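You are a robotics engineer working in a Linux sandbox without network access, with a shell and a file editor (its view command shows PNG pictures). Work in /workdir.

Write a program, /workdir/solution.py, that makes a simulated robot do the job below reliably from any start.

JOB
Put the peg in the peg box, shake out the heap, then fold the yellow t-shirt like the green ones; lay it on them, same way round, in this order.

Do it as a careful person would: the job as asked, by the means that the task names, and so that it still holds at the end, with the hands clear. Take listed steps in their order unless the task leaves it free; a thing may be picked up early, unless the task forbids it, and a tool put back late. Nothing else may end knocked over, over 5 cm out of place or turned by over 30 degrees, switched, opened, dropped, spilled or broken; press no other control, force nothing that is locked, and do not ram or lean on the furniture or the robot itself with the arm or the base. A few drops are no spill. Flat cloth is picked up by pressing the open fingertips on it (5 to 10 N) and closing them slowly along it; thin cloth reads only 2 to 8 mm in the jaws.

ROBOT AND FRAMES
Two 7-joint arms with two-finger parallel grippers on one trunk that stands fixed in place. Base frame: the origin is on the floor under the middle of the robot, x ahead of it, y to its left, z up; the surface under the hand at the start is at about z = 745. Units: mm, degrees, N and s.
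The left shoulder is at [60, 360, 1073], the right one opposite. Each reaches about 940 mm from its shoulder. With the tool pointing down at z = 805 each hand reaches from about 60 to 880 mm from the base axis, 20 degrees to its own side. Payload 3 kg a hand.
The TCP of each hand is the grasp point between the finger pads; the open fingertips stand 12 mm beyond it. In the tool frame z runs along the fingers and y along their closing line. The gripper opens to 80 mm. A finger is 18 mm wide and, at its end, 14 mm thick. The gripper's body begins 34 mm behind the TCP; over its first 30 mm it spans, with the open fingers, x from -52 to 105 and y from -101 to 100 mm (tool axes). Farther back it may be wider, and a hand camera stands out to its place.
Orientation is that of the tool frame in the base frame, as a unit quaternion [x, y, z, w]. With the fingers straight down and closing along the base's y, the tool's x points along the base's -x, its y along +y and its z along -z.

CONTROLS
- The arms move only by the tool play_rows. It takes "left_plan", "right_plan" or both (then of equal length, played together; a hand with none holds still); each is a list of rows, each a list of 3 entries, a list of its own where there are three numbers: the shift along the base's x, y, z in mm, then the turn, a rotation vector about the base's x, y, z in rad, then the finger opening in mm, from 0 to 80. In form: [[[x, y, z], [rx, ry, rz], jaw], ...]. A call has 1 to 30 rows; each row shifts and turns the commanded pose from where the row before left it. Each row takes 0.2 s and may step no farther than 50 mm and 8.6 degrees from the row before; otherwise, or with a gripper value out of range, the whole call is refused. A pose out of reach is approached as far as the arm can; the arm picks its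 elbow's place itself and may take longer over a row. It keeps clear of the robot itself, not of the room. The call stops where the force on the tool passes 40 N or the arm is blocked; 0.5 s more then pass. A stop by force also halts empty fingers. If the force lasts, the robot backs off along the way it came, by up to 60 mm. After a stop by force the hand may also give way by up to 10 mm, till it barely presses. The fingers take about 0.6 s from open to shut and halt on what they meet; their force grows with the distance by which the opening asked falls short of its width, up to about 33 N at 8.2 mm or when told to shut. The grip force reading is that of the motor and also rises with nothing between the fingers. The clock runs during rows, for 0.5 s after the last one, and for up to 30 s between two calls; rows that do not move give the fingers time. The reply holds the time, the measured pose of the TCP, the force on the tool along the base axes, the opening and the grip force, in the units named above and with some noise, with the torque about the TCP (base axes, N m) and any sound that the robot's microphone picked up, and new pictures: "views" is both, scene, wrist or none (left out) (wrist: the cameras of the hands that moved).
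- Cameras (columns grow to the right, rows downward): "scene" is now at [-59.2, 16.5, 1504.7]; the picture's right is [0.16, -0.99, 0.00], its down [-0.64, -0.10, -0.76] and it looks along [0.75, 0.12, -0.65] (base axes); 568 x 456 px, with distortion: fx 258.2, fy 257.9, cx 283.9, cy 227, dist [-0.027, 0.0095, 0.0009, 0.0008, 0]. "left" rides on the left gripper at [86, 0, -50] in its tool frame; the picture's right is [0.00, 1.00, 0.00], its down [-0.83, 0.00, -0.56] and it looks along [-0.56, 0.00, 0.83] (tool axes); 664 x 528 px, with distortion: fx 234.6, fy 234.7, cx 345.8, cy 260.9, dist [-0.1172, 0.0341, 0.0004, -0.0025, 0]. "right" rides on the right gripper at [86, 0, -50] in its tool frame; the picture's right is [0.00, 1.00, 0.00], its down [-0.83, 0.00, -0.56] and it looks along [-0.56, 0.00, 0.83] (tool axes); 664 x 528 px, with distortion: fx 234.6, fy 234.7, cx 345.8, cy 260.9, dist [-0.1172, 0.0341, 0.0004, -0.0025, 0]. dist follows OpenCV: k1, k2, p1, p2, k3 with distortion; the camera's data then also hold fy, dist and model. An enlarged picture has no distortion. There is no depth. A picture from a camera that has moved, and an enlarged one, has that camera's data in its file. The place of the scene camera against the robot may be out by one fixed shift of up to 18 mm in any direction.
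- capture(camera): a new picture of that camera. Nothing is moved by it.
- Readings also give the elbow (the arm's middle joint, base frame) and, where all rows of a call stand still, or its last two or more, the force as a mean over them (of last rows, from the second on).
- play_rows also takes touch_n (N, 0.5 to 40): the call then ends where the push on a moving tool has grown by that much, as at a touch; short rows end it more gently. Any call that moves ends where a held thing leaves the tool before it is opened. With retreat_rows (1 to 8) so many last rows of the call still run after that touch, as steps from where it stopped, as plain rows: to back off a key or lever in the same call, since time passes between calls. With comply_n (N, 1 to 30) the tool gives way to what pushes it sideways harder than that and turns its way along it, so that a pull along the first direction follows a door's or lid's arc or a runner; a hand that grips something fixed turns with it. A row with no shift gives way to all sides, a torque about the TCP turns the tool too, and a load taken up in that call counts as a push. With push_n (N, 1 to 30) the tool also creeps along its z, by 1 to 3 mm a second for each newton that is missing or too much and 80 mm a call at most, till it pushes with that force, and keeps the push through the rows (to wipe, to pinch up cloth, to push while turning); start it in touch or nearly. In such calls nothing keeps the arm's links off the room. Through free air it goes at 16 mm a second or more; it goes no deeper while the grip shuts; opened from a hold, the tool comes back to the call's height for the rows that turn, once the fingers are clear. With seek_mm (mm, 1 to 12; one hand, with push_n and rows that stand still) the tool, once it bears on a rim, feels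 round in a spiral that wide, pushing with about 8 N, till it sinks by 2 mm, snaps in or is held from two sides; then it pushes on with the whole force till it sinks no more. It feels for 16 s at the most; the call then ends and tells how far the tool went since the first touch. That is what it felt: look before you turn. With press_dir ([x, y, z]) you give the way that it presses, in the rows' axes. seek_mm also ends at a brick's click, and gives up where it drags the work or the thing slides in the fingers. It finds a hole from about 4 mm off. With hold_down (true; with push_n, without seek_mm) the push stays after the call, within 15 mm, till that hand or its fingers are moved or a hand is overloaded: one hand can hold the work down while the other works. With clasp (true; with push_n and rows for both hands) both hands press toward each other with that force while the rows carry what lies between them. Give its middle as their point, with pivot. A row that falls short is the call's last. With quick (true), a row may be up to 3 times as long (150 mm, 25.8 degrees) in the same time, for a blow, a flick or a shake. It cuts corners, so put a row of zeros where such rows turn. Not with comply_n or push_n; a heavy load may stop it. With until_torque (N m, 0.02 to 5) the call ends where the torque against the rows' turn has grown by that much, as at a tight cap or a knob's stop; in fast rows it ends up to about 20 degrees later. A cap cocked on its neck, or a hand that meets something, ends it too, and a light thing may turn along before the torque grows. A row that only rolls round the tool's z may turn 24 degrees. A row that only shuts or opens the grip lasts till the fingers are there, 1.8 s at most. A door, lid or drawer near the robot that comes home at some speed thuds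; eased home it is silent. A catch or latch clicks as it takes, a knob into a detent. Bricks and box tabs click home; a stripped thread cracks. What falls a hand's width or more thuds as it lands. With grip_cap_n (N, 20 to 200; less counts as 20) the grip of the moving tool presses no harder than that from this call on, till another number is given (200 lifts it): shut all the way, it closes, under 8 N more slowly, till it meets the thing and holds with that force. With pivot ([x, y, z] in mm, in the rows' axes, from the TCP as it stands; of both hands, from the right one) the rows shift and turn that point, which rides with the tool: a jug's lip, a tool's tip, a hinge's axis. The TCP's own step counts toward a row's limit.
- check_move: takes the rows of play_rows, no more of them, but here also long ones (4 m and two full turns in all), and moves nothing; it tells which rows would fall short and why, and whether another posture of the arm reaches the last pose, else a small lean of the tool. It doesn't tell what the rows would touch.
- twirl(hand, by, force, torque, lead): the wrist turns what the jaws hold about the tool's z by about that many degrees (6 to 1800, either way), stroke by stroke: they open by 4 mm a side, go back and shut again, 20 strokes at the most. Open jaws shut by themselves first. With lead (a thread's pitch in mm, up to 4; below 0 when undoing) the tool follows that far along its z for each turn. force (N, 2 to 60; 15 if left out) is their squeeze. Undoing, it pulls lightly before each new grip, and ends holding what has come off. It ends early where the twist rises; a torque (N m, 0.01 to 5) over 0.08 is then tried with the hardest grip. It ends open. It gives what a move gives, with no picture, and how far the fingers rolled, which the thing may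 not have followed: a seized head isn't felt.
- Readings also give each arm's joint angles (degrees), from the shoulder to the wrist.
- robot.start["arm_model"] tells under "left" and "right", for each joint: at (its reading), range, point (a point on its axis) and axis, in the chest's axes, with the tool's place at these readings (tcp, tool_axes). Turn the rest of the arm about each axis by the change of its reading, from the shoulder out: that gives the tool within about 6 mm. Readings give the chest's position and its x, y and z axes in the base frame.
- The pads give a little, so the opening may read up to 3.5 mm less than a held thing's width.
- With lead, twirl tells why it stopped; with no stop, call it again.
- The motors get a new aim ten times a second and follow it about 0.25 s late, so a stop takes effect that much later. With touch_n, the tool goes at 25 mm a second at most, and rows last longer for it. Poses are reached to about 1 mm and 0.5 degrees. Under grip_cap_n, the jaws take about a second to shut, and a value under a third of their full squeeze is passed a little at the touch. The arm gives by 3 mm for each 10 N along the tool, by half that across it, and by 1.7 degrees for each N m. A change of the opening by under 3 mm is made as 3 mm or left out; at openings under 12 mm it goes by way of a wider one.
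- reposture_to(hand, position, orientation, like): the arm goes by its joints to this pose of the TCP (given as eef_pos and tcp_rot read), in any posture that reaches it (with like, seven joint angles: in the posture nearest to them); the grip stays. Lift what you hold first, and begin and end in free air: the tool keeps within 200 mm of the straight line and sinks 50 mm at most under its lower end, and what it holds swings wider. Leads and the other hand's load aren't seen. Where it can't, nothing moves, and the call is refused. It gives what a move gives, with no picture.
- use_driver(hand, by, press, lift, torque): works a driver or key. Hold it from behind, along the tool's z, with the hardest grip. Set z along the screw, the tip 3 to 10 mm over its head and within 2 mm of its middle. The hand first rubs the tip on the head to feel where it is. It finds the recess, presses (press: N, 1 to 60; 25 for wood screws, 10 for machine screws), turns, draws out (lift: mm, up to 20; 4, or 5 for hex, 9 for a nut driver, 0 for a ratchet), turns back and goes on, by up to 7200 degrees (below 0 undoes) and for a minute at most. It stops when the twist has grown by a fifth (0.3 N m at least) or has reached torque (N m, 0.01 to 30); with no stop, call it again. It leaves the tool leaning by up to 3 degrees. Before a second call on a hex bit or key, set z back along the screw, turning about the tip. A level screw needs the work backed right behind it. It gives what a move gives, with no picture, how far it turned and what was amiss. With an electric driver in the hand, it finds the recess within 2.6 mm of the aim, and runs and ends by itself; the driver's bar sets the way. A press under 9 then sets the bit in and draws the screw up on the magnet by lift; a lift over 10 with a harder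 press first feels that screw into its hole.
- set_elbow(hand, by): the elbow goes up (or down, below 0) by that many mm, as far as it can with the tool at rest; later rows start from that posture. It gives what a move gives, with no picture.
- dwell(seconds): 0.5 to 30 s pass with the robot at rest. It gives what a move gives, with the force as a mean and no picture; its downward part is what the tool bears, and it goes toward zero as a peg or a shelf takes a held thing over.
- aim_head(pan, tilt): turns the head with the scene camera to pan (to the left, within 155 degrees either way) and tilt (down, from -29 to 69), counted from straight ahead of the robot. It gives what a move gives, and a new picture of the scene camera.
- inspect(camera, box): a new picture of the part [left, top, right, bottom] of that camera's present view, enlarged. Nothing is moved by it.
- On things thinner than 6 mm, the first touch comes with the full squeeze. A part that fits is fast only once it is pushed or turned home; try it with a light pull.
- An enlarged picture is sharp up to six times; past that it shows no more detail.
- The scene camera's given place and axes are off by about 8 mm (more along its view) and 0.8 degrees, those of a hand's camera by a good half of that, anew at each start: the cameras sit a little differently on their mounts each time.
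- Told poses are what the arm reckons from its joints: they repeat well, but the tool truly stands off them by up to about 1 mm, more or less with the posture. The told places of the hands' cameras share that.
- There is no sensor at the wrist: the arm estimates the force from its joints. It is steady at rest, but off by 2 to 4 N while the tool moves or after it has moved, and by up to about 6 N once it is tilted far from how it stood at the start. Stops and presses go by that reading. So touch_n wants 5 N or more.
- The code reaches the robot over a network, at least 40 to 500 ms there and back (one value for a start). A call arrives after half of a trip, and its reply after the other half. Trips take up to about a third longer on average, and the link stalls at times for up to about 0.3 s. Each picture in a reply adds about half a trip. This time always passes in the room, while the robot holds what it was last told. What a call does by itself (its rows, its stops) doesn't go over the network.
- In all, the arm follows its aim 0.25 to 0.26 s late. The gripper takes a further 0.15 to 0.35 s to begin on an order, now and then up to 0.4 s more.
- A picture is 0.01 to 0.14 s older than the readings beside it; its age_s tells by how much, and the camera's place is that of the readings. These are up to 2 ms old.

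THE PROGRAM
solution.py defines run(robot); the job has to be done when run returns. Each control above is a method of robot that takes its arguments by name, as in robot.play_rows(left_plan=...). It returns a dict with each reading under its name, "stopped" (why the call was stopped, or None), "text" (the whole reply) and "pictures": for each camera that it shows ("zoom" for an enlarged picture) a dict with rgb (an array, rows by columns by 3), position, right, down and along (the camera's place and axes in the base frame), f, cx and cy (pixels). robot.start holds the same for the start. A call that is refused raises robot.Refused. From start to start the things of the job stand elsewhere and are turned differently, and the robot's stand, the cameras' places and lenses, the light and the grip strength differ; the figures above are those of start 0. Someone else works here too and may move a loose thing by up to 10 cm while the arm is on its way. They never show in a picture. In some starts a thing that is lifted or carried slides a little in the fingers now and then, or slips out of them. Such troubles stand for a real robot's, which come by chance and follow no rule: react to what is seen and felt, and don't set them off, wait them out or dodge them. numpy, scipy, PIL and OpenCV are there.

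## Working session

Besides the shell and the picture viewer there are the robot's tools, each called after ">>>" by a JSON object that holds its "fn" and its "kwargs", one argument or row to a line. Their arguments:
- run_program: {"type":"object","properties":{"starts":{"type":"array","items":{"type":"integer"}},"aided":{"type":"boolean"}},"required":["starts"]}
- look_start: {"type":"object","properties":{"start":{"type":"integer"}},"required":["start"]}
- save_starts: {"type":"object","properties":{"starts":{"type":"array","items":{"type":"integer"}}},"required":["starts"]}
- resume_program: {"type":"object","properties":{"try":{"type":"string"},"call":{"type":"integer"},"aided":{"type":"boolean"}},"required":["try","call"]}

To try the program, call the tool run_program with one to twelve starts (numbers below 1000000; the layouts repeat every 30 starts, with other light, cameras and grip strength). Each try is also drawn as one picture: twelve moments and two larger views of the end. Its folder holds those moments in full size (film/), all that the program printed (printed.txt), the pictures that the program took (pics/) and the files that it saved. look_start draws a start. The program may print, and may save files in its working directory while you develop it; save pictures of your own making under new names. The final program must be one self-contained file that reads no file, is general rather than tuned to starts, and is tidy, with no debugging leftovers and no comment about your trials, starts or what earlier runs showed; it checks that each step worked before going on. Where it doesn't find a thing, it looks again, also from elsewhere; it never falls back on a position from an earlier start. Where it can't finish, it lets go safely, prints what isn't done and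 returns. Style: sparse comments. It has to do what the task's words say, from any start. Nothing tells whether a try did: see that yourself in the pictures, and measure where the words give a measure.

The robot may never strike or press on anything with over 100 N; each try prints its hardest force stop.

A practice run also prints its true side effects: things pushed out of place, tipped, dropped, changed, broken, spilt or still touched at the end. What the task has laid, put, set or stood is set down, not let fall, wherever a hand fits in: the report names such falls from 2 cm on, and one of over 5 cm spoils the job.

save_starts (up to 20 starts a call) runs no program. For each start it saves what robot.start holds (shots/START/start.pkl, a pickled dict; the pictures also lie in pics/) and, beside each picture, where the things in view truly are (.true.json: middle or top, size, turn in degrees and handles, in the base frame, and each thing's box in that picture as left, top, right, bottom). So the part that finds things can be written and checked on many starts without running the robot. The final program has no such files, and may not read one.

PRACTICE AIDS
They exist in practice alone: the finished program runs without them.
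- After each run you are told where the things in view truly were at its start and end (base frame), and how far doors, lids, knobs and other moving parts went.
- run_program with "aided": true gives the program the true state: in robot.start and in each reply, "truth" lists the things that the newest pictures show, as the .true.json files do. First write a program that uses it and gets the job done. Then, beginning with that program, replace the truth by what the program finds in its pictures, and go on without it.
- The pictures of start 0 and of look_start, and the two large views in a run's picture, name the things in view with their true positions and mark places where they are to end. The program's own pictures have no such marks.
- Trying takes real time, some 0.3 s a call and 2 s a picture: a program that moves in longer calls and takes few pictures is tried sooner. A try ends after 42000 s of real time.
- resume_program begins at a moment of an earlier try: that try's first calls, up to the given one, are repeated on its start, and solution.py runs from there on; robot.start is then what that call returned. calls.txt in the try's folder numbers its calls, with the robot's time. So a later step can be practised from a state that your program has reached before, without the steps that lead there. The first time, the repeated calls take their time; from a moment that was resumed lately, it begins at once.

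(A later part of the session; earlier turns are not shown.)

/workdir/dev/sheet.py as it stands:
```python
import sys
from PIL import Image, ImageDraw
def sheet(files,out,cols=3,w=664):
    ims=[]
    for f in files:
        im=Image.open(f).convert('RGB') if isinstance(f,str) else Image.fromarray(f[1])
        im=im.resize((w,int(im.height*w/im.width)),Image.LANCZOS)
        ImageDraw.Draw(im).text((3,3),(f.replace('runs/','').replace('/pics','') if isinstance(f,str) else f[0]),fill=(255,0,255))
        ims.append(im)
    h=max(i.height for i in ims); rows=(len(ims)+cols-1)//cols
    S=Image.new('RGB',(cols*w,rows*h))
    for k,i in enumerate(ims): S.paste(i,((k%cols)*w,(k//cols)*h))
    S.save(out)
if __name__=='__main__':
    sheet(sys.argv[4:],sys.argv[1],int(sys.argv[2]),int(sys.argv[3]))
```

>>> {"fn": "run_program", "kwargs": {
  "starts": [30,35,39,51,56,59,31,34,47,55,57,58],
  "aided": true
}}

```text
start 30: the program ran to its end; ended at 93 s after 54 calls; force stops 0; side effects: none; picture: runs/007_start30/film.png
truly, at the start (base frame, mm): peg middle [657.0, 488.0, 763.0], turned 9.0 degrees; peg pot top [685.0, 367.0, 759.0], turned -90.0 degrees; yellow t-shirt middle [844.0, -253.0, 777.0], its own corners (two of the hem, then the upper outer ends) [[767.0, -232.0, 746.0], [839.0, -247.0, 746.0], [859.0, -362.0, 746.0], [817.0, -162.0, 746.0]], the middle of its top edge [916.0, -301.0, 750.0], 20% lying open; peg box middle [685.0, 367.0, 777.0], turned -90.0 degrees; small board middle [685.0, 415.0, 750.0], turned -90.0 degrees; folded green t-shirt middle [444.0, 469.0, 776.0], turned -80.0 degrees; folded green t-shirt middle [455.0, 481.0, 755.0], turned -82.0 degrees
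truly, at the end (base frame, mm): peg middle [690.0, 363.0, 767.0], turned -49.0 degrees; peg pot top [685.0, 367.0, 759.0], turned -90.0 degrees; yellow t-shirt middle [844.0, -253.0, 777.0], its own corners (two of the hem, then the upper outer ends) [[767.0, -232.0, 746.0], [839.0, -247.0, 746.0], [859.0, -362.0, 746.0], [817.0, -162.0, 746.0]], the middle of its top edge [916.0, -301.0, 750.0], 20% lying open; peg box middle [685.0, 367.0, 777.0], turned -90.0 degrees; small board middle [685.0, 415.0, 750.0], turned -90.0 degrees; folded green t-shirt middle [444.0, 469.0, 776.0], turned -80.0 degrees; folded green t-shirt middle [455.0, 481.0, 755.0], turned -82.0 degrees; red-checked towel middle [820.0, 636.0, 771.0], its own corners [[805.0, 616.0, 746.0], [922.0, 599.0, 752.0], [796.0, 593.0, 794.0], [688.0, 604.0, 754.0]], 16% lying open

start 35: the program ran to its end; ended at 103 s after 54 calls; force stops 0; side effects: none; picture: runs/007_start35/film.png
truly, at the start (base frame, mm): peg middle [684.0, 222.0, 763.0], turned 166.0 degrees; peg pot top [685.0, 117.0, 759.0], turned -90.0 degrees; yellow t-shirt middle [802.0, -498.0, 777.0], its own corners (two of the hem, then the upper outer ends) [[726.0, -520.0, 746.0], [795.0, -496.0, 746.0], [872.0, -584.0, 746.0], [732.0, -435.0, 746.0]], the middle of its top edge [889.0, -502.0, 750.0], 21% lying open; folded green t-shirt middle [442.0, 209.0, 776.0], turned -86.0 degrees; folded green t-shirt middle [454.0, 216.0, 755.0], turned -88.0 degrees; peg box middle [685.0, 117.0, 777.0], turned -90.0 degrees; small board middle [685.0, 165.0, 750.0], turned -90.0 degrees
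truly, at the end (base frame, mm): peg middle [683.0, 119.0, 767.0], turned 130.0 degrees; peg pot top [685.0, 117.0, 759.0], turned -90.0 degrees; yellow t-shirt middle [802.0, -498.0, 777.0], its own corners (two of the hem, then the upper outer ends) [[726.0, -520.0, 746.0], [795.0, -496.0, 746.0], [872.0, -584.0, 746.0], [732.0, -435.0, 746.0]], the middle of its top edge [889.0, -502.0, 750.0], 21% lying open; peg box middle [685.0, 117.0, 777.0], turned -90.0 degrees; folded green t-shirt middle [442.0, 209.0, 776.0], turned -86.0 degrees; folded green t-shirt middle [454.0, 216.0, 755.0], turned -88.0 degrees; small board middle [685.0, 165.0, 750.0], turned -90.0 degrees; red-checked towel middle [820.0, 386.0, 771.0], its own corners [[805.0, 366.0, 746.0], [923.0, 349.0, 752.0], [796.0, 343.0, 794.0], [688.0, 354.0, 754.0]], 16% lying open

start 39: the program ran to its end; ended at 89 s after 54 calls; force stops 0; side effects: none; picture: runs/007_start39/film.png
truly, at the start (base frame, mm): peg middle [650.0, 216.0, 763.0], turned 91.0 degrees; peg pot top [635.0, 67.0, 759.0], turned -90.0 degrees; yellow t-shirt middle [673.0, -548.0, 777.0], its own corners (two of the hem, then the upper outer ends) [[595.0, -563.0, 746.0], [666.0, -546.0, 746.0], [735.0, -640.0, 746.0], [608.0, -479.0, 746.0]], the middle of its top edge [759.0, -560.0, 750.0], 21% lying open; peg box middle [635.0, 67.0, 777.0], turned -90.0 degrees; small board middle [635.0, 115.0, 750.0], turned -90.0 degrees; folded green t-shirt middle [407.0, 143.0, 776.0], turned -92.0 degrees; folded green t-shirt middle [417.0, 144.0, 755.0], turned -95.0 degrees; red-checked towel middle [770.0, 336.0, 771.0], its own corners [[755.0, 316.0, 746.0], [873.0, 299.0, 752.0],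 [746.0, 293.0, 794.0], [638.0, 304.0, 754.0]], 16% lying open
truly, at the end (base frame, mm): peg middle [640.0, 74.0, 767.0], turned 48.0 degrees; peg pot top [635.0, 67.0, 759.0], turned -90.0 degrees; yellow t-shirt middle [673.0, -548.0, 777.0], its own corners (two of the hem, then the upper outer ends) [[595.0, -563.0, 746.0], [666.0, -546.0, 746.0], [735.0, -640.0, 746.0], [608.0, -479.0, 746.0]], the middle of its top edge [759.0, -560.0, 750.0], 21% lying open; folded green t-shirt middle [407.0, 143.0, 776.0], turned -92.0 degrees; peg box middle [635.0, 67.0, 777.0], turned -90.0 degrees; folded green t-shirt middle [417.0, 144.0, 755.0], turned -95.0 degrees; small board middle [635.0, 115.0, 750.0], turned -90.0 degrees; red-checked towel middle [770.0, 336.0, 771.0], its own corners [[755.0, 316.0, 746.0], [873.0, 299.0, 752.0], [746.0, 293.0, 794.0], [638.0, 304.0, 754.0]], 16% lying open

start 51: the program ran to its end; ended at 81 s after 53 calls; force stops 0; side effects: none; picture: runs/007_start51/film.png
truly, at the start (base frame, mm): peg middle [624.0, 448.0, 753.0], turned 176.0 degrees; peg pot top [635.0, 267.0, 759.0], turned -90.0 degrees; yellow t-shirt middle [687.0, -355.0, 777.0], its own corners (two of the hem, then the upper outer ends) [[616.0, -389.0, 746.0], [680.0, -355.0, 746.0], [770.0, -428.0, 746.0], [607.0, -305.0, 746.0]], the middle of its top edge [773.0, -345.0, 750.0], 20% lying open; peg box middle [635.0, 267.0, 777.0], turned -90.0 degrees; small board middle [635.0, 315.0, 750.0], turned -90.0 degrees; folded green t-shirt middle [397.0, 347.0, 776.0], turned -86.0 degrees; folded green t-shirt middle [409.0, 354.0, 755.0], turned -89.0 degrees
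truly, at the end (base frame, mm): peg middle [642.0, 261.0, 767.0], turned 132.0 degrees; peg pot top [636.0, 267.0, 759.0], turned -90.0 degrees; yellow t-shirt middle [687.0, -355.0, 777.0], its own corners (two of the hem, then the upper outer ends) [[616.0, -389.0, 746.0], [680.0, -355.0, 746.0], [770.0, -428.0, 746.0], [607.0, -305.0, 746.0]], the middle of its top edge [773.0, -345.0, 750.0], 20% lying open; peg box middle [636.0, 267.0, 777.0], turned -90.0 degrees; folded green t-shirt middle [397.0, 347.0, 776.0], turned -86.0 degrees; folded green t-shirt middle [409.0, 354.0, 755.0], turned -89.0 degrees; small board middle [635.0, 315.0, 750.0], turned -90.0 degrees; red-checked towel middle [770.0, 536.0, 771.0], its own corners [[755.0, 516.0, 746.0], [873.0, 499.0, 752.0], [746.0, 493.0, 794.0], [638.0, 504.0, 754.0]], 16% lying open

start 56: the program ran to its end; ended at 109 s after 56 calls; force stops 0; side effects: none; picture: runs/007_start56/film.png
truly, at the start (base frame, mm): peg middle [703.0, 455.0, 759.0], turned 129.0 degrees; peg pot top [753.0, 268.0, 759.0], turned -89.0 degrees; yellow t-shirt middle [814.0, -335.0, 777.0], its own corners (two of the hem, then the upper outer ends) [[736.0, -349.0, 746.0], [807.0, -332.0, 746.0], [874.0, -428.0, 746.0], [751.0, -265.0, 746.0]], the middle of its top edge [900.0, -348.0, 750.0], 20% lying open; folded green t-shirt middle [497.0, 334.0, 776.0], turned -94.0 degrees; folded green t-shirt middle [507.0, 333.0, 755.0], turned -96.0 degrees; peg box middle [753.0, 268.0, 777.0], turned -89.0 degrees; small board middle [752.0, 316.0, 750.0], turned -89.0 degrees
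truly, at the end (base frame, mm): peg middle [748.0, 272.0, 767.0], turned 131.0 degrees; peg pot top [754.0, 267.0, 759.0], turned -89.0 degrees; yellow t-shirt middle [814.0, -335.0, 777.0], its own corners (two of the hem, then the upper outer ends) [[736.0, -349.0, 746.0], [807.0, -332.0, 746.0], [874.0, -428.0, 746.0], [751.0, -265.0, 746.0]], the middle of its top edge [900.0, -348.0, 750.0], 20% lying open; folded green t-shirt middle [497.0, 334.0, 776.0], turned -94.0 degrees; folded green t-shirt middle [507.0, 333.0, 755.0], turned -96.0 degrees; peg box middle [754.0, 267.0, 777.0], turned -89.0 degrees; small board middle [752.0, 316.0, 750.0], turned -89.0 degrees; red-checked towel middle [870.0, 537.0, 771.0], its own corners [[855.0, 516.0, 746.0], [972.0, 499.0, 752.0], [846.0, 493.0, 794.0], [738.0, 505.0, 754.0]], 16% lying open

start 59: the program crashed; ended at 32 s after 12 calls; force stops 0; side effects: none; picture: runs/007_start59/film.png
truly, at the start (base frame, mm): peg middle [603.0, 392.0, 760.0], turned 109.0 degrees; peg pot top [711.0, 326.0, 758.0], turned 119.0 degrees; yellow t-shirt middle [721.0, -379.0, 777.0], its own corners (two of the hem, then the upper outer ends) [[645.0, -356.0, 746.0], [716.0, -374.0, 746.0], [733.0, -489.0, 746.0], [696.0, -288.0, 746.0]], the middle of its top edge [792.0, -430.0, 750.0], 20% lying open; small board middle [648.0, 267.0, 750.0], turned -82.0 degrees; peg box middle [713.0, 327.0, 776.0], turned 119.0 degrees; folded green t-shirt middle [401.0, 297.0, 776.0], turned -77.0 degrees; folded green t-shirt middle [411.0, 309.0, 755.0], turned -79.0 degrees; red-checked towel middle [770.0, 486.0, 771.0], its own corners [[755.0, 466.0, 746.0], [873.0, 449.0, 752.0], [746.0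, 443.0, 794.0], [638.0, 454.0, 754.0]], 16% lying open
truly, at the end (base frame, mm): peg middle [603.0, 392.0, 760.0], turned 109.0 degrees; peg pot top [711.0, 326.0, 758.0], turned 119.0 degrees; yellow t-shirt middle [721.0, -379.0, 777.0], its own corners (two of the hem, then the upper outer ends) [[645.0, -356.0, 746.0], [716.0, -374.0, 746.0], [733.0, -489.0, 746.0], [696.0, -288.0, 746.0]], the middle of its top edge [792.0, -430.0, 750.0], 20% lying open; peg box middle [713.0, 327.0, 776.0], turned 119.0 degrees; small board middle [648.0, 267.0, 750.0], turned -82.0 degrees; red-checked towel middle [770.0, 486.0, 771.0], its own corners [[755.0, 466.0, 746.0], [873.0, 449.0, 752.0], [746.0, 443.0, 794.0], [638.0, 454.0, 754.0]], 16% lying open; folded green t-shirt middle [401.0, 297.0, 776.0], turned -77.0 degrees; folded green t-shirt middle [411.0, 309.0, 755.0], turned -79.0 degrees
Traceback (most recent call last):
  File "solution.py", line 474, in run
    box = stow_peg(A, box.centre)
  File "solution.py", line 434, in stow_peg
    raise Stuck("the peg won't go into its box")
<run_path>.Stuck: the peg won't go into its box

start 31: the program ran to its end; ended at 92 s after 54 calls; force stops 0; side effects: none; picture: runs/007_start31/film.png
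truly, at the start (base frame, mm): peg middle [644.0, 435.0, 763.0], turned 93.0 degrees; peg pot top [685.0, 317.0, 759.0], turned -90.0 degrees; yellow t-shirt middle [773.0, -251.0, 777.0], its own corners (two of the hem, then the upper outer ends) [[698.0, -277.0, 746.0], [766.0, -250.0, 746.0], [847.0, -333.0, 746.0], [700.0, -192.0, 746.0]], the middle of its top edge [860.0, -251.0, 750.0], 20% lying open; peg box middle [685.0, 317.0, 777.0], turned -90.0 degrees; folded green t-shirt middle [448.0, 397.0, 776.0], turned -97.0 degrees; folded green t-shirt middle [458.0, 393.0, 755.0], turned -100.0 degrees; small board middle [685.0, 365.0, 750.0], turned -90.0 degrees
truly, at the end (base frame, mm): peg middle [685.0, 318.0, 767.0], turned 134.0 degrees; peg pot top [685.0, 317.0, 759.0], turned -90.0 degrees; yellow t-shirt middle [773.0, -251.0, 777.0], its own corners (two of the hem, then the upper outer ends) [[698.0, -277.0, 746.0], [766.0, -250.0, 746.0], [847.0, -333.0, 746.0], [700.0, -192.0, 746.0]], the middle of its top edge [860.0, -251.0, 750.0], 20% lying open; folded green t-shirt middle [448.0, 397.0, 776.0], turned -97.0 degrees; folded green t-shirt middle [458.0, 393.0, 755.0], turned -100.0 degrees; peg box middle [685.0, 317.0, 777.0], turned -90.0 degrees; small board middle [685.0, 365.0, 750.0], turned -90.0 degrees; red-checked towel middle [820.0, 586.0, 771.0], its own corners [[805.0, 566.0, 746.0], [923.0, 549.0, 752.0], [796.0, 543.0, 794.0], [688.0, 554.0, 754.0]], 16% lying open

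start 34: the program ran to its end; ended at 94 s after 54 calls; force stops 0; side effects: none; picture: runs/007_start34/film.png
truly, at the start (base frame, mm): peg middle [615.0, 491.0, 763.0], turned -174.0 degrees; peg pot top [684.0, 405.0, 759.0], turned -18.0 degrees; yellow t-shirt middle [798.0, -276.0, 777.0], its own corners (two of the hem, then the upper outer ends) [[719.0, -278.0, 746.0], [792.0, -272.0, 746.0], [845.0, -376.0, 746.0], [746.0, -197.0, 746.0]], the middle of its top edge [881.0, -301.0, 750.0], 20% lying open; peg box middle [684.0, 405.0, 777.0], turned -18.0 degrees; small board middle [635.0, 415.0, 750.0], turned -90.0 degrees; folded green t-shirt middle [389.0, 461.0, 776.0], turned -88.0 degrees; folded green t-shirt middle [399.0, 465.0, 755.0], turned -91.0 degrees
truly, at the end (base frame, mm): peg middle [681.0, 403.0, 767.0], turned -157.0 degrees; peg pot top [685.0, 405.0, 759.0], turned -18.0 degrees; yellow t-shirt middle [798.0, -276.0, 777.0], its own corners (two of the hem, then the upper outer ends) [[719.0, -278.0, 746.0], [792.0, -272.0, 746.0], [845.0, -376.0, 746.0], [746.0, -197.0, 746.0]], the middle of its top edge [881.0, -301.0, 750.0], 20% lying open; folded green t-shirt middle [389.0, 461.0, 776.0], turned -88.0 degrees; folded green t-shirt middle [399.0, 465.0, 755.0], turned -91.0 degrees; small board middle [635.0, 415.0, 750.0], turned -90.0 degrees; peg box middle [685.0, 405.0, 777.0], turned -18.0 degrees; red-checked towel middle [770.0, 636.0, 771.0], its own corners [[755.0, 616.0, 746.0], [873.0, 599.0, 752.0], [746.0, 593.0, 794.0], [638.0, 604.0, 754.0]], 16% lying open

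start 47: the program ran to its end; ended at 92 s after 54 calls; force stops 0; side effects: none; picture: runs/007_start47/film.png
truly, at the start (base frame, mm): peg middle [575.0, 454.0, 759.0], turned 96.0 degrees; peg pot top [655.0, 288.0, 759.0], turned -99.0 degrees; yellow t-shirt middle [727.0, -317.0, 777.0], its own corners (two of the hem, then the upper outer ends) [[653.0, -346.0, 746.0], [720.0, -316.0, 746.0], [805.0, -396.0, 746.0], [651.0, -261.0, 746.0]], the middle of its top edge [814.0, -313.0, 750.0], 21% lying open; peg box middle [655.0, 288.0, 777.0], turned -99.0 degrees; folded green t-shirt middle [396.0, 361.0, 776.0], turned -89.0 degrees; small board middle [630.0, 314.0, 750.0], turned -91.0 degrees; folded green t-shirt middle [406.0, 364.0, 755.0], turned -92.0 degrees
truly, at the end (base frame, mm): peg middle [654.0, 288.0, 767.0], turned 122.0 degrees; peg pot top [656.0, 287.0, 759.0], turned -99.0 degrees; yellow t-shirt middle [727.0, -317.0, 777.0], its own corners (two of the hem, then the upper outer ends) [[653.0, -346.0, 746.0], [720.0, -316.0, 746.0], [805.0, -396.0, 746.0], [651.0, -261.0, 746.0]], the middle of its top edge [814.0, -313.0, 750.0], 21% lying open; folded green t-shirt middle [396.0, 361.0, 776.0], turned -89.0 degrees; folded green t-shirt middle [406.0, 364.0, 755.0], turned -92.0 degrees; peg box middle [656.0, 287.0, 777.0], turned -99.0 degrees; small board middle [630.0, 314.0, 750.0], turned -91.0 degrees; red-checked towel middle [770.0, 536.0, 771.0], its own corners [[755.0, 516.0, 746.0], [872.0, 499.0, 752.0], [746.0, 493.0, 794.0], [638.0, 504.0, 754.0]], 16% lying open

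start 55: the program ran to its end; ended at 92 s after 54 calls; force stops 0; side effects: none; picture: runs/007_start55/film.png
truly, at the start (base frame, mm): peg middle [662.0, 220.0, 763.0], turned -169.0 degrees; peg pot top [685.0, 117.0, 759.0], turned -90.0 degrees; yellow t-shirt middle [797.0, -488.0, 777.0], its own corners (two of the hem, then the upper outer ends) [[724.0, -518.0, 746.0], [789.0, -487.0, 746.0], [876.0, -565.0, 746.0], [720.0, -433.0, 746.0]], the middle of its top edge [884.0, -482.0, 750.0], 21% lying open; folded green t-shirt middle [455.0, 183.0, 776.0], turned -92.0 degrees; folded green t-shirt middle [465.0, 184.0, 755.0], turned -95.0 degrees; peg box middle [685.0, 117.0, 777.0], turned -90.0 degrees; small board middle [685.0, 165.0, 750.0], turned -90.0 degrees
truly, at the end (base frame, mm): peg middle [684.0, 122.0, 767.0], turned 132.0 degrees; peg pot top [685.0, 116.0, 759.0], turned -90.0 degrees; yellow t-shirt middle [797.0, -488.0, 777.0], its own corners (two of the hem, then the upper outer ends) [[724.0, -518.0, 746.0], [789.0, -487.0, 746.0], [876.0, -565.0, 746.0], [720.0, -433.0, 746.0]], the middle of its top edge [884.0, -482.0, 750.0], 21% lying open; folded green t-shirt middle [455.0, 183.0, 776.0], turned -92.0 degrees; peg box middle [685.0, 116.0, 777.0], turned -90.0 degrees; folded green t-shirt middle [465.0, 184.0, 755.0], turned -95.0 degrees; small board middle [685.0, 165.0, 750.0], turned -90.0 degrees; red-checked towel middle [820.0, 386.0, 771.0], its own corners [[805.0, 366.0, 746.0], [923.0, 349.0, 752.0], [796.0, 343.0, 794.0], [688.0, 354.0, 754.0]], 16% lying open

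start 57: the program ran to its end; ended at 99 s after 54 calls; force stops 0; side effects: none; picture: runs/007_start57/film.png
truly, at the start (base frame, mm): peg middle [696.0, 324.0, 763.0], turned -65.0 degrees; yellow t-shirt middle [830.0, -441.0, 777.0], its own corners (two of the hem, then the upper outer ends) [[752.0, -457.0, 746.0], [822.0, -439.0, 746.0], [893.0, -532.0, 746.0], [764.0, -373.0, 746.0]], the middle of its top edge [916.0, -452.0, 750.0], 21% lying open; folded green t-shirt middle [509.0, 277.0, 776.0], turned -86.0 degrees; folded green t-shirt middle [521.0, 284.0, 755.0], turned -88.0 degrees; peg box middle [751.0, 168.0, 777.0], turned -87.0 degrees; small board middle [749.0, 216.0, 750.0], turned -87.0 degrees
truly, at the end (base frame, mm): peg middle [753.0, 163.0, 767.0], turned -49.0 degrees; peg pot top [751.0, 168.0, 759.0], turned -87.0 degrees; yellow t-shirt middle [830.0, -441.0, 777.0], its own corners (two of the hem, then the upper outer ends) [[752.0, -457.0, 746.0], [822.0, -439.0, 746.0], [893.0, -532.0, 746.0], [764.0, -373.0, 746.0]], the middle of its top edge [916.0, -452.0, 750.0], 21% lying open; peg box middle [751.0, 168.0, 777.0], turned -87.0 degrees; folded green t-shirt middle [509.0, 277.0, 776.0], turned -86.0 degrees; small board middle [749.0, 216.0, 750.0], turned -87.0 degrees; folded green t-shirt middle [521.0, 284.0, 755.0], turned -88.0 degrees; red-checked towel middle [870.0, 436.0, 771.0], its own corners [[855.0, 416.0, 746.0], [973.0, 399.0, 752.0], [846.0, 393.0, 794.0], [738.0, 404.0, 754.0]], 16% lying open

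start 58: the program crashed; ended at 36 s after 16 calls; force stops 0; side effects: none; picture: runs/007_start58/film.png
truly, at the start (base frame, mm): peg middle [593.0, 355.0, 759.0], turned 93.0 degrees; peg pot top [635.0, 167.0, 759.0], turned -90.0 degrees; yellow t-shirt middle [807.0, -450.0, 777.0], its own corners (two of the hem, then the upper outer ends) [[729.0, -436.0, 746.0], [801.0, -445.0, 746.0], [832.0, -557.0, 746.0], [771.0, -362.0, 746.0]], the middle of its top edge [883.0, -491.0, 750.0], 20% lying open; peg box middle [635.0, 167.0, 777.0], turned -90.0 degrees; small board middle [635.0, 215.0, 750.0], turned -90.0 degrees; folded green t-shirt middle [398.0, 294.0, 776.0], turned -103.0 degrees; folded green t-shirt middle [408.0, 293.0, 755.0], turned -106.0 degrees
truly, at the end (base frame, mm): peg middle [588.0, 421.0, 753.0], turned 94.0 degrees; peg pot top [635.0, 167.0, 759.0], turned -90.0 degrees; yellow t-shirt middle [807.0, -450.0, 777.0], its own corners (two of the hem, then the upper outer ends) [[729.0, -436.0, 746.0], [801.0, -445.0, 746.0], [832.0, -557.0, 746.0], [771.0, -362.0, 746.0]], the middle of its top edge [883.0, -491.0, 750.0], 20% lying open; red-checked towel middle [770.0, 436.0, 771.0], its own corners [[755.0, 416.0, 746.0], [873.0, 399.0, 752.0], [746.0, 393.0, 794.0], [638.0, 404.0, 754.0]], 16% lying open; small board middle [635.0, 215.0, 750.0], turned -90.0 degrees; folded green t-shirt middle [408.0, 293.0, 755.0], turned -106.0 degrees; folded green t-shirt middle [398.0, 294.0, 776.0], turned -103.0 degrees; peg box middle [635.0, 167.0, 777.0], turned -90.0 degrees
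Traceback (most recent call last):
  File "solution.py", line 474, in run
    box = stow_peg(A, box.centre)
  File "solution.py", line 434, in stow_peg
    raise Stuck("the peg won't go into its box")
<run_path>.Stuck: the peg won't go into its box
```

```bash
cd /workdir; for s in 58 59; do grep -v "^      T" runs/007_start$s/log.txt | sed 's/ q=\[[^]]*\]//g' | cut -c1-260; done; grep -v "^      T" runs/007_start31/log.txt | sed 's/ q=\[[^]]*\]//g' | cut -c1-150 | head -14; grep -h PILE runs/007*/log.txt; for s in 30 31 39 35 57; do echo $s; grep -h PROBE runs/007_start$s/log.txt | tr -s ' ' | tr -d .; done; ls runs/007_start5[89]/pics/*.png
```

```text
T0 1798724592.2609105
#1 +7 t=2.0 [stow_peg/survey/look]  quick=True views=wrist rows=4 | l [ 700.  166. 1002.] o=79.9 F=[0. 0. 1.]
#2 +15 t=4.5 [stow_peg/pick_peg]  quick=True views=wrist rows=8 | l [592. 346. 850.] o=37.7 F=[-1.  0.  2.]
#3 +18 t=5.4 [stow_peg/pick_peg]   rows=1 | l [592. 353. 817.] o=37.7 F=[-0. -0.  2.]
#4 +26 t=8.3 [stow_peg/pick_peg]  touch_n=7 rows=6 | l [591. 353. 758.] o=37.7 F=[0. 0. 1.]
#5 +30 t=9.9 [stow_peg/pick_peg]   rows=3 | l [591. 353. 758.] o=0.0 F=[0. 0. 1.]
#6 +34 t=11.2 [stow_peg/pick_peg]   rows=3 | l [592. 353. 846.] o=0.0 F=[ 0. -1.  2.]
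#7 +42 t=13.6 [stow_peg/survey/look]  quick=True views=wrist rows=9 | l [ 681.  255. 1001.] o=0.0 F=[-0.  1. -0.]
#8 +50 t=16.3 [stow_peg/pick_peg]  quick=True views=wrist rows=8 | l [586. 407. 850.] o=38.1 F=[-1.  1.  1.]
#9 +59 t=18.8 [stow_peg/survey/look]  quick=True views=wrist rows=9 | l [ 677.  286. 1002.] o=38.1 F=[ 0.  0. -0.]
#10 +67 t=21.2 [stow_peg/pick_peg]  quick=True views=wrist rows=8 | l [586. 407. 851.] o=38.1 F=[-0.  2.  1.]
#11 +75 t=23.8 [stow_peg/survey/look]  quick=True views=wrist rows=9 | l [ 678.  286. 1002.] o=38.1 F=[1. 1. 1.]
#12 +82 t=26.2 [stow_peg/pick_peg]  quick=True views=wrist rows=8 | l [587. 408. 850.] o=38.1 F=[-0.  1.  2.]
#13 +90 t=28.8 [stow_peg/survey/look]  quick=True views=wrist rows=9 | l [ 677.  286. 1003.] o=38.1 F=[1. 1. 0.]
#14 +98 t=31.3 [stow_peg/pick_peg]  quick=True views=wrist rows=8 | l [587. 409. 850.] o=38.1 F=[-1.  2.  2.]
#15 +105 t=33.9 [stow_peg/survey/look]  quick=True views=wrist rows=9 | l [ 677.  288. 1002.] o=38.1 F=[0. 1. 1.]
#16 +112 t=36.4 [stow_peg/pick_peg]  quick=True views=wrist rows=8 | l [587. 408. 850.] o=38.1 F=[-0.  1.  1.]
T0 1798724628.252185
#1 +8 t=2.3 [stow_peg/survey/look]  quick=True views=wrist rows=5 | l [ 755.  322. 1002.] o=79.9 F=[ 1. -1.  1.]
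#2 +17 t=5.0 [stow_peg/pick_peg]  quick=True views=wrist rows=7 | l [601. 387. 849.] o=38.3 F=[ 1. -0.  1.]
#3 +26 t=7.9 [stow_peg/survey/look]  quick=True views=wrist rows=8 | l [ 723.  356. 1002.] o=38.3 F=[2. 1. 0.]
#4 +34 t=10.5 [stow_peg/pick_peg]  quick=True views=wrist rows=7 | l [599. 389. 850.] o=38.3 F=[-1. -0.  1.]
#5 +43 t=13.2 [stow_peg/survey/look]  quick=True views=wrist rows=8 | l [ 723.  356. 1002.] o=38.3 F=[ 1. -0.  2.]
#6 +50 t=15.9 [stow_peg/pick_peg]  quick=True views=wrist rows=7 | l [599. 388. 850.] o=38.3 F=[ 0. -1. -1.]
#7 +57 t=18.6 [stow_peg/survey/look]  quick=True views=wrist rows=8 | l [ 721.  357. 1001.] o=38.3 F=[-1.  1.  1.]
#8 +65 t=21.2 [stow_peg/pick_peg]  quick=True views=wrist rows=7 | l [600. 388. 850.] o=38.3 F=[ 2. -0.  2.]
#9 +74 t=24.0 [stow_peg/survey/look]  quick=True views=wrist rows=8 | l [ 722.  356. 1002.] o=38.3 F=[ 1. -0. -0.]
#10 +82 t=26.6 [stow_peg/pick_peg]  quick=True views=wrist rows=7 | l [598. 388. 849.] o=38.3 F=[ 1. -0.  1.]
#11 +89 t=29.3 [stow_peg/survey/look]  quick=True views=wrist rows=8 | l [ 721.  357. 1001.] o=38.3 F=[ 0. -0.  0.]
#12 +98 t=32.0 [stow_peg/pick_peg]  quick=True views=wrist rows=7 | l [602. 388. 851.] o=38.3 F=[ 1.  1. -0.]
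T0 1798724627.1258492
#1 +8 t=2.2 [stow_peg/survey/look]  quick=True views=wrist rows=5 | l [ 745.  315. 1002.] o=80.0 F=[ 1. -0. -0.]
#2 +17 t=4.9 [stow_peg/pick_peg]  quick=True views=wrist rows=8 | l [643. 430. 850.] o=38.7 F=[ 1.  0. -1.]
#3 +21 t=6.2 [stow_peg/pick_peg]   rows=1 | l [643. 431. 817.] o=38.7 F=[-0.  1. -1.]
#4 +30 t=9.2 [stow_peg/pick_peg]  touch_n=7 rows=6 | l [643. 430. 767.] o=38.7 F=[ 0. -2.  0.] TEXT ["stopped in row 6 (left hand): the force on the t
#5 +35 t=11.0 [stow_peg/pick_peg]   rows=3 | l [643. 431. 772.] o=15.6 F=[ 1. -1. -1.]
#6 +41 t=12.3 [stow_peg/pick_peg]   rows=3 | l [643. 431. 845.] o=15.6 F=[ 1. -1. -0.]
#7 +50 t=14.0 [stow_peg/<genexpr>/place_peg/look]  quick=True views=wrist rows=5 | l [730. 265. 912.] o=15.6 F=[ 1. -2.  0.]
#8 +57 t=15.8 [stow_peg/<genexpr>/place_peg]   rows=4 | l [686. 316. 835.] o=15.6 F=[ 0. -1. -1.]
#9 +69 t=19.2 [stow_peg/<genexpr>/place_peg]  touch_n=6 rows=8 | l [687. 315. 776.] o=15.6 F=[1. 0. 0.] TEXT ["stopped in row 8 (left hand): the force
#10 +75 t=20.7 [stow_peg/<genexpr>/place_peg]   rows=2 | l [687. 315. 777.] o=25.6 F=[ 1.  0. -0.]
#11 +84 t=23.2 [stow_peg/survey/look]  quick=True views=wrist rows=9 | l [ 731.  373. 1002.] o=25.6 F=[ 0. -2. -0.]
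#12 +90 t=25.1 [stow_peg/survey/look]  quick=True views=wrist rows=4 | l [ 640.  433. 1002.] o=25.6 F=[ 0. -1. -0.]
#13 +96 t=27.1 [_run_code/look]  quick=True views=wrist rows=3 | l [ 508.  380. 1072.] o=25.6 F=[ 0. -1. -0.]
PILE [438. 470.] 10.885526657104492 209.42996215820312 175.0597381591797 True 0.9368635995878704
PILE [445. 395.] -6.3401870727539125 209.39041137695312 174.4940643310547 True 0.9350423139554862
PILE [385. 461.] 2.3859441280364995 209.4866180419922 175.84915161132812 True 0.9368575580984665
PILE [440. 210.] 4.763641834259033 211.7729034423828 176.89378356933594 True 0.9360057046068375
PILE [403. 143.] -1.6365814208984486 211.74298095703125 175.35780334472656 True 0.9378740827718173
PILE [391. 360.] -7.016709298534876e-15 208.0 174.0 True 0.9478337754199824
PILE [393. 351.] 3.1798303127288814 210.9000701904297 175.62115478515625 True 0.932866802383964
PILE [451. 185.] -2.8624038696289076 212.63687133789062 176.68179321289062 True 0.9347052205316786
PILE [496. 331.] -2.8624038696289076 210.6393585205078 174.884033203125 True 0.9340491843945266
PILE [506. 276.] 4.763641834259033 211.93898010253906 176.22943115234375 True 0.9324794215151533
30
PROBE [420 0] 0 0 True True 103 [420 54 798 -90 -0 -1] [420 -50 799 90 -0 1]
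PROBE [420 0] 12 0 True True 81 [421 41 800 -90 0 -13] [421 -40 800 90 0 13]
PROBE [420 0] 24 0 True True 71 [420 36 800 -90 0 -24] [420 -35 800 90 0 24]
PROBE [420 0] 18 25 True True 74 [420 37 800 -90 25 -18] [421 -37 800 90 25 19]
PROBE [420 0] 18 -25 True True 74 [420 36 800 -90 -25 -18] [421 -37 800 90 -25 18]
PROBE [600 0] 0 0 True True 127 [599 63 949 -90 0 0] [599 -63 950 90 0 0]
PROBE [600 0] 12 0 True True 81 [601 40 950 -90 -0 -13] [602 -41 950 90 -0 13]
PROBE [330 450] 15 0 True True 74 [ 325 487 1020 -79 3 -15] [ 338 415 1020 101 -2 17]
PROBE [532 488] 15 0 True True 129 [520 549 860 -79 3 -15] [544 422 860 101 20 50]
PROBE [532 488] 15 -25 True True 144 [520 549 860 -79 -22 -19] [546 407 860 101 -1 51]
31
PROBE [420 -1] 0 0 True True 127 [421 63 801 -90 -0 0] [420 -65 800 90 0 -0]
PROBE [420 -1] 12 0 True True 80 [421 39 799 -90 0 -13] [422 -41 799 90 0 14]
PROBE [420 -1] 24 0 True True 70 [420 34 800 -90 -0 -24] [420 -37 800 90 0 24]
PROBE [420 -1] 18 25 True True 73 [421 35 800 -90 25 -18] [420 -38 799 90 25 18]
PROBE [420 -1] 18 -25 True True 73 [421 35 800 -90 -25 -18] [420 -38 799 89 -25 18]
PROBE [600 -1] 0 0 True True 120 [600 59 950 -90 -0 -0] [599 -61 949 90 -0 0]
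PROBE [600 -1] 12 0 True True 81 [601 39 950 -90 0 -13] [602 -42 949 90 -0 13]
PROBE [336 407] 15 0 True True 75 [ 340 445 1020 -96 -2 -16] [ 332 371 1021 84 2 16]
PROBE [539 384] 15 0 True True 70 [544 419 860 -96 -1 -15] [535 350 860 84 6 22]
PROBE [539 384] 15 -25 True True 70 [544 419 860 -96 -27 -12] [536 349 860 84 -10 37]
39
PROBE [ 420 -250] 0 0 True True 136 [ 421 -177 800 -90 0 -0] [ 421 -312 800 90 -0 -0]
PROBE [ 420 -250] 12 0 True True 82 [ 421 -206 798 -90 0 -13] [ 422 -288 800 90 -0 13]
PROBE [ 420 -250] 24 0 True True 71 [ 419 -215 800 -90 0 -24] [ 420 -286 800 90 0 24]
PROBE [ 420 -250] 18 25 True True 121 [ 421 -194 800 -90 25 -18] [ 421 -315 802 90 25 18]
PROBE [ 420 -250] 18 -25 True True 74 [ 422 -213 800 -90 -25 -18] [ 421 -286 800 89 -25 19]
PROBE [ 600 -250] 0 0 True True 133 [ 601 -184 950 -90 0 -0] [ 600 -316 951 90 -0 0]
PROBE [ 600 -250] 12 0 True True 82 [ 602 -211 950 -90 0 -13] [ 602 -293 950 90 0 13]
PROBE [293 146] 15 0 True True 76 [ 295 184 1020 -91 -2 -15] [ 294 108 1021 88 0 16]
PROBE [498 140] 15 0 True True 76 [500 178 860 -91 -1 -16] [498 102 860 88 1 16]
PROBE [498 140] 15 -25 True True 78 [501 179 859 -91 -25 -15] [498 101 859 88 -24 16]
35
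PROBE [ 420 -199] 0 0 True True 113 [ 420 -142 800 -90 -0 0] [ 420 -255 800 90 0 0]
PROBE [ 420 -199] 12 0 True True 105 [ 420 -142 801 -90 0 -12] [ 421 -248 800 90 0 12]
PROBE [ 420 -199] 24 0 True True 71 [ 420 -164 800 -90 0 -24] [ 421 -234 800 90 -0 24]
PROBE [ 420 -199] 18 25 True True 72 [ 420 -163 799 -90 25 -18] [ 420 -236 800 90 25 18]
PROBE [ 420 -199] 18 -25 True True 73 [ 421 -163 800 -90 -25 -18] [ 420 -235 800 89 -25 19]
PROBE [ 600 -199] 0 0 True False 110 [ 600 -138 950 -90 0 -0] [ 600 -248 950 90 0 0]
PROBE [ 600 -199] 12 0 True True 81 [ 602 -159 950 -90 0 -13] [ 602 -240 950 90 -0 13]
PROBE [331 201] 15 0 True True 76 [ 329 238 1020 -85 1 -15] [ 335 162 1020 95 -1 16]
PROBE [535 218] 15 0 True True 77 [533 256 859 -85 1 -15] [540 179 860 95 -1 15]
PROBE [535 218] 15 -25 True True 77 [533 257 859 -85 -24 -18] [541 180 861 94 -26 14]
57
PROBE [ 420 -147] 0 0 True True 131 [420 -82 800 -90 0 0] [ 420 -213 800 90 -0 0]
PROBE [ 420 -147] 12 0 True True 80 [ 421 -106 799 -90 0 -13] [ 422 -186 800 90 0 13]
PROBE [ 420 -147] 24 0 True True 70 [ 419 -112 800 -90 0 -24] [ 419 -182 800 90 0 24]
PROBE [ 420 -147] 18 25 True True 73 [ 421 -111 799 -90 25 -18] [ 421 -183 800 90 25 18]
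PROBE [ 420 -147] 18 -25 True True 72 [ 421 -111 800 -90 -25 -18] [ 420 -183 800 90 -25 18]
PROBE [ 600 -147] 0 0 True True 102 [602 -94 949 -90 0 -1] [ 602 -196 949 90 -0 1]
PROBE [ 600 -147] 12 0 True True 81 [ 603 -107 950 -90 0 -13] [ 601 -188 950 90 -0 13]
PROBE [397 267] 15 0 True True 75 [ 394 305 1020 -85 1 -15] [ 400 230 1020 95 -1 16]
PROBE [601 284] 15 0 True True 76 [598 322 860 -85 1 -16] [606 247 860 95 -1 15]
PROBE [601 284] 15 -25 True True 70 [598 319 860 -85 -24 -17] [604 249 860 95 -13 28]
runs/007_start58/pics/000_left.png
runs/007_start58/pics/000_right.png
runs/007_start58/pics/000_scene.png
runs/007_start58/pics/001_left.png
runs/007_start58/pics/002_left.png
runs/007_start58/pics/009_left.png
runs/007_start58/pics/010_left.png
runs/007_start58/pics/012_left.png
runs/007_start58/pics/013_left.png
runs/007_start58/pics/014_left.png
runs/007_start58/pics/016_left.png
runs/007_start58/pics/017_left.png
runs/007_start58/pics/019_left.png
runs/007_start58/pics/020_left.png
runs/007_start58/pics/022_left.png
runs/007_start59/pics/000_left.png
runs/007_start59/pics/000_right.png
runs/007_start59/pics/000_scene.png
runs/007_start59/pics/001_left.png
runs/007_start59/pics/002_left.png
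runs/007_start59/pics/003_left.png
runs/007_start59/pics/005_left.png
runs/007_start59/pics/006_left.png
runs/007_start59/pics/008_left.png
runs/007_start59/pics/009_left.png
runs/007_start59/pics/011_left.png
runs/007_start59/pics/012_left.png
runs/007_start59/pics/014_left.png
runs/007_start59/pics/015_left.png
runs/007_start59/pics/017_left.png
```

```bash
cd /workdir; ls runs/007_start31/pics/*.png; python3 dev/sheet.py out/a.png 4 450 runs/007_start58/pics/{002,010}_left.png runs/007_start59/pics/002_left.png $(ls runs/007_start31/pics/*left.png | tail -5)
```

```text
runs/007_start31/pics/000_left.png
runs/007_start31/pics/000_right.png
runs/007_start31/pics/000_scene.png
runs/007_start31/pics/001_left.png
runs/007_start31/pics/002_left.png
runs/007_start31/pics/009_left.png
runs/007_start31/pics/014_left.png
runs/007_start31/pics/015_left.png
runs/007_start31/pics/017_left.png
```

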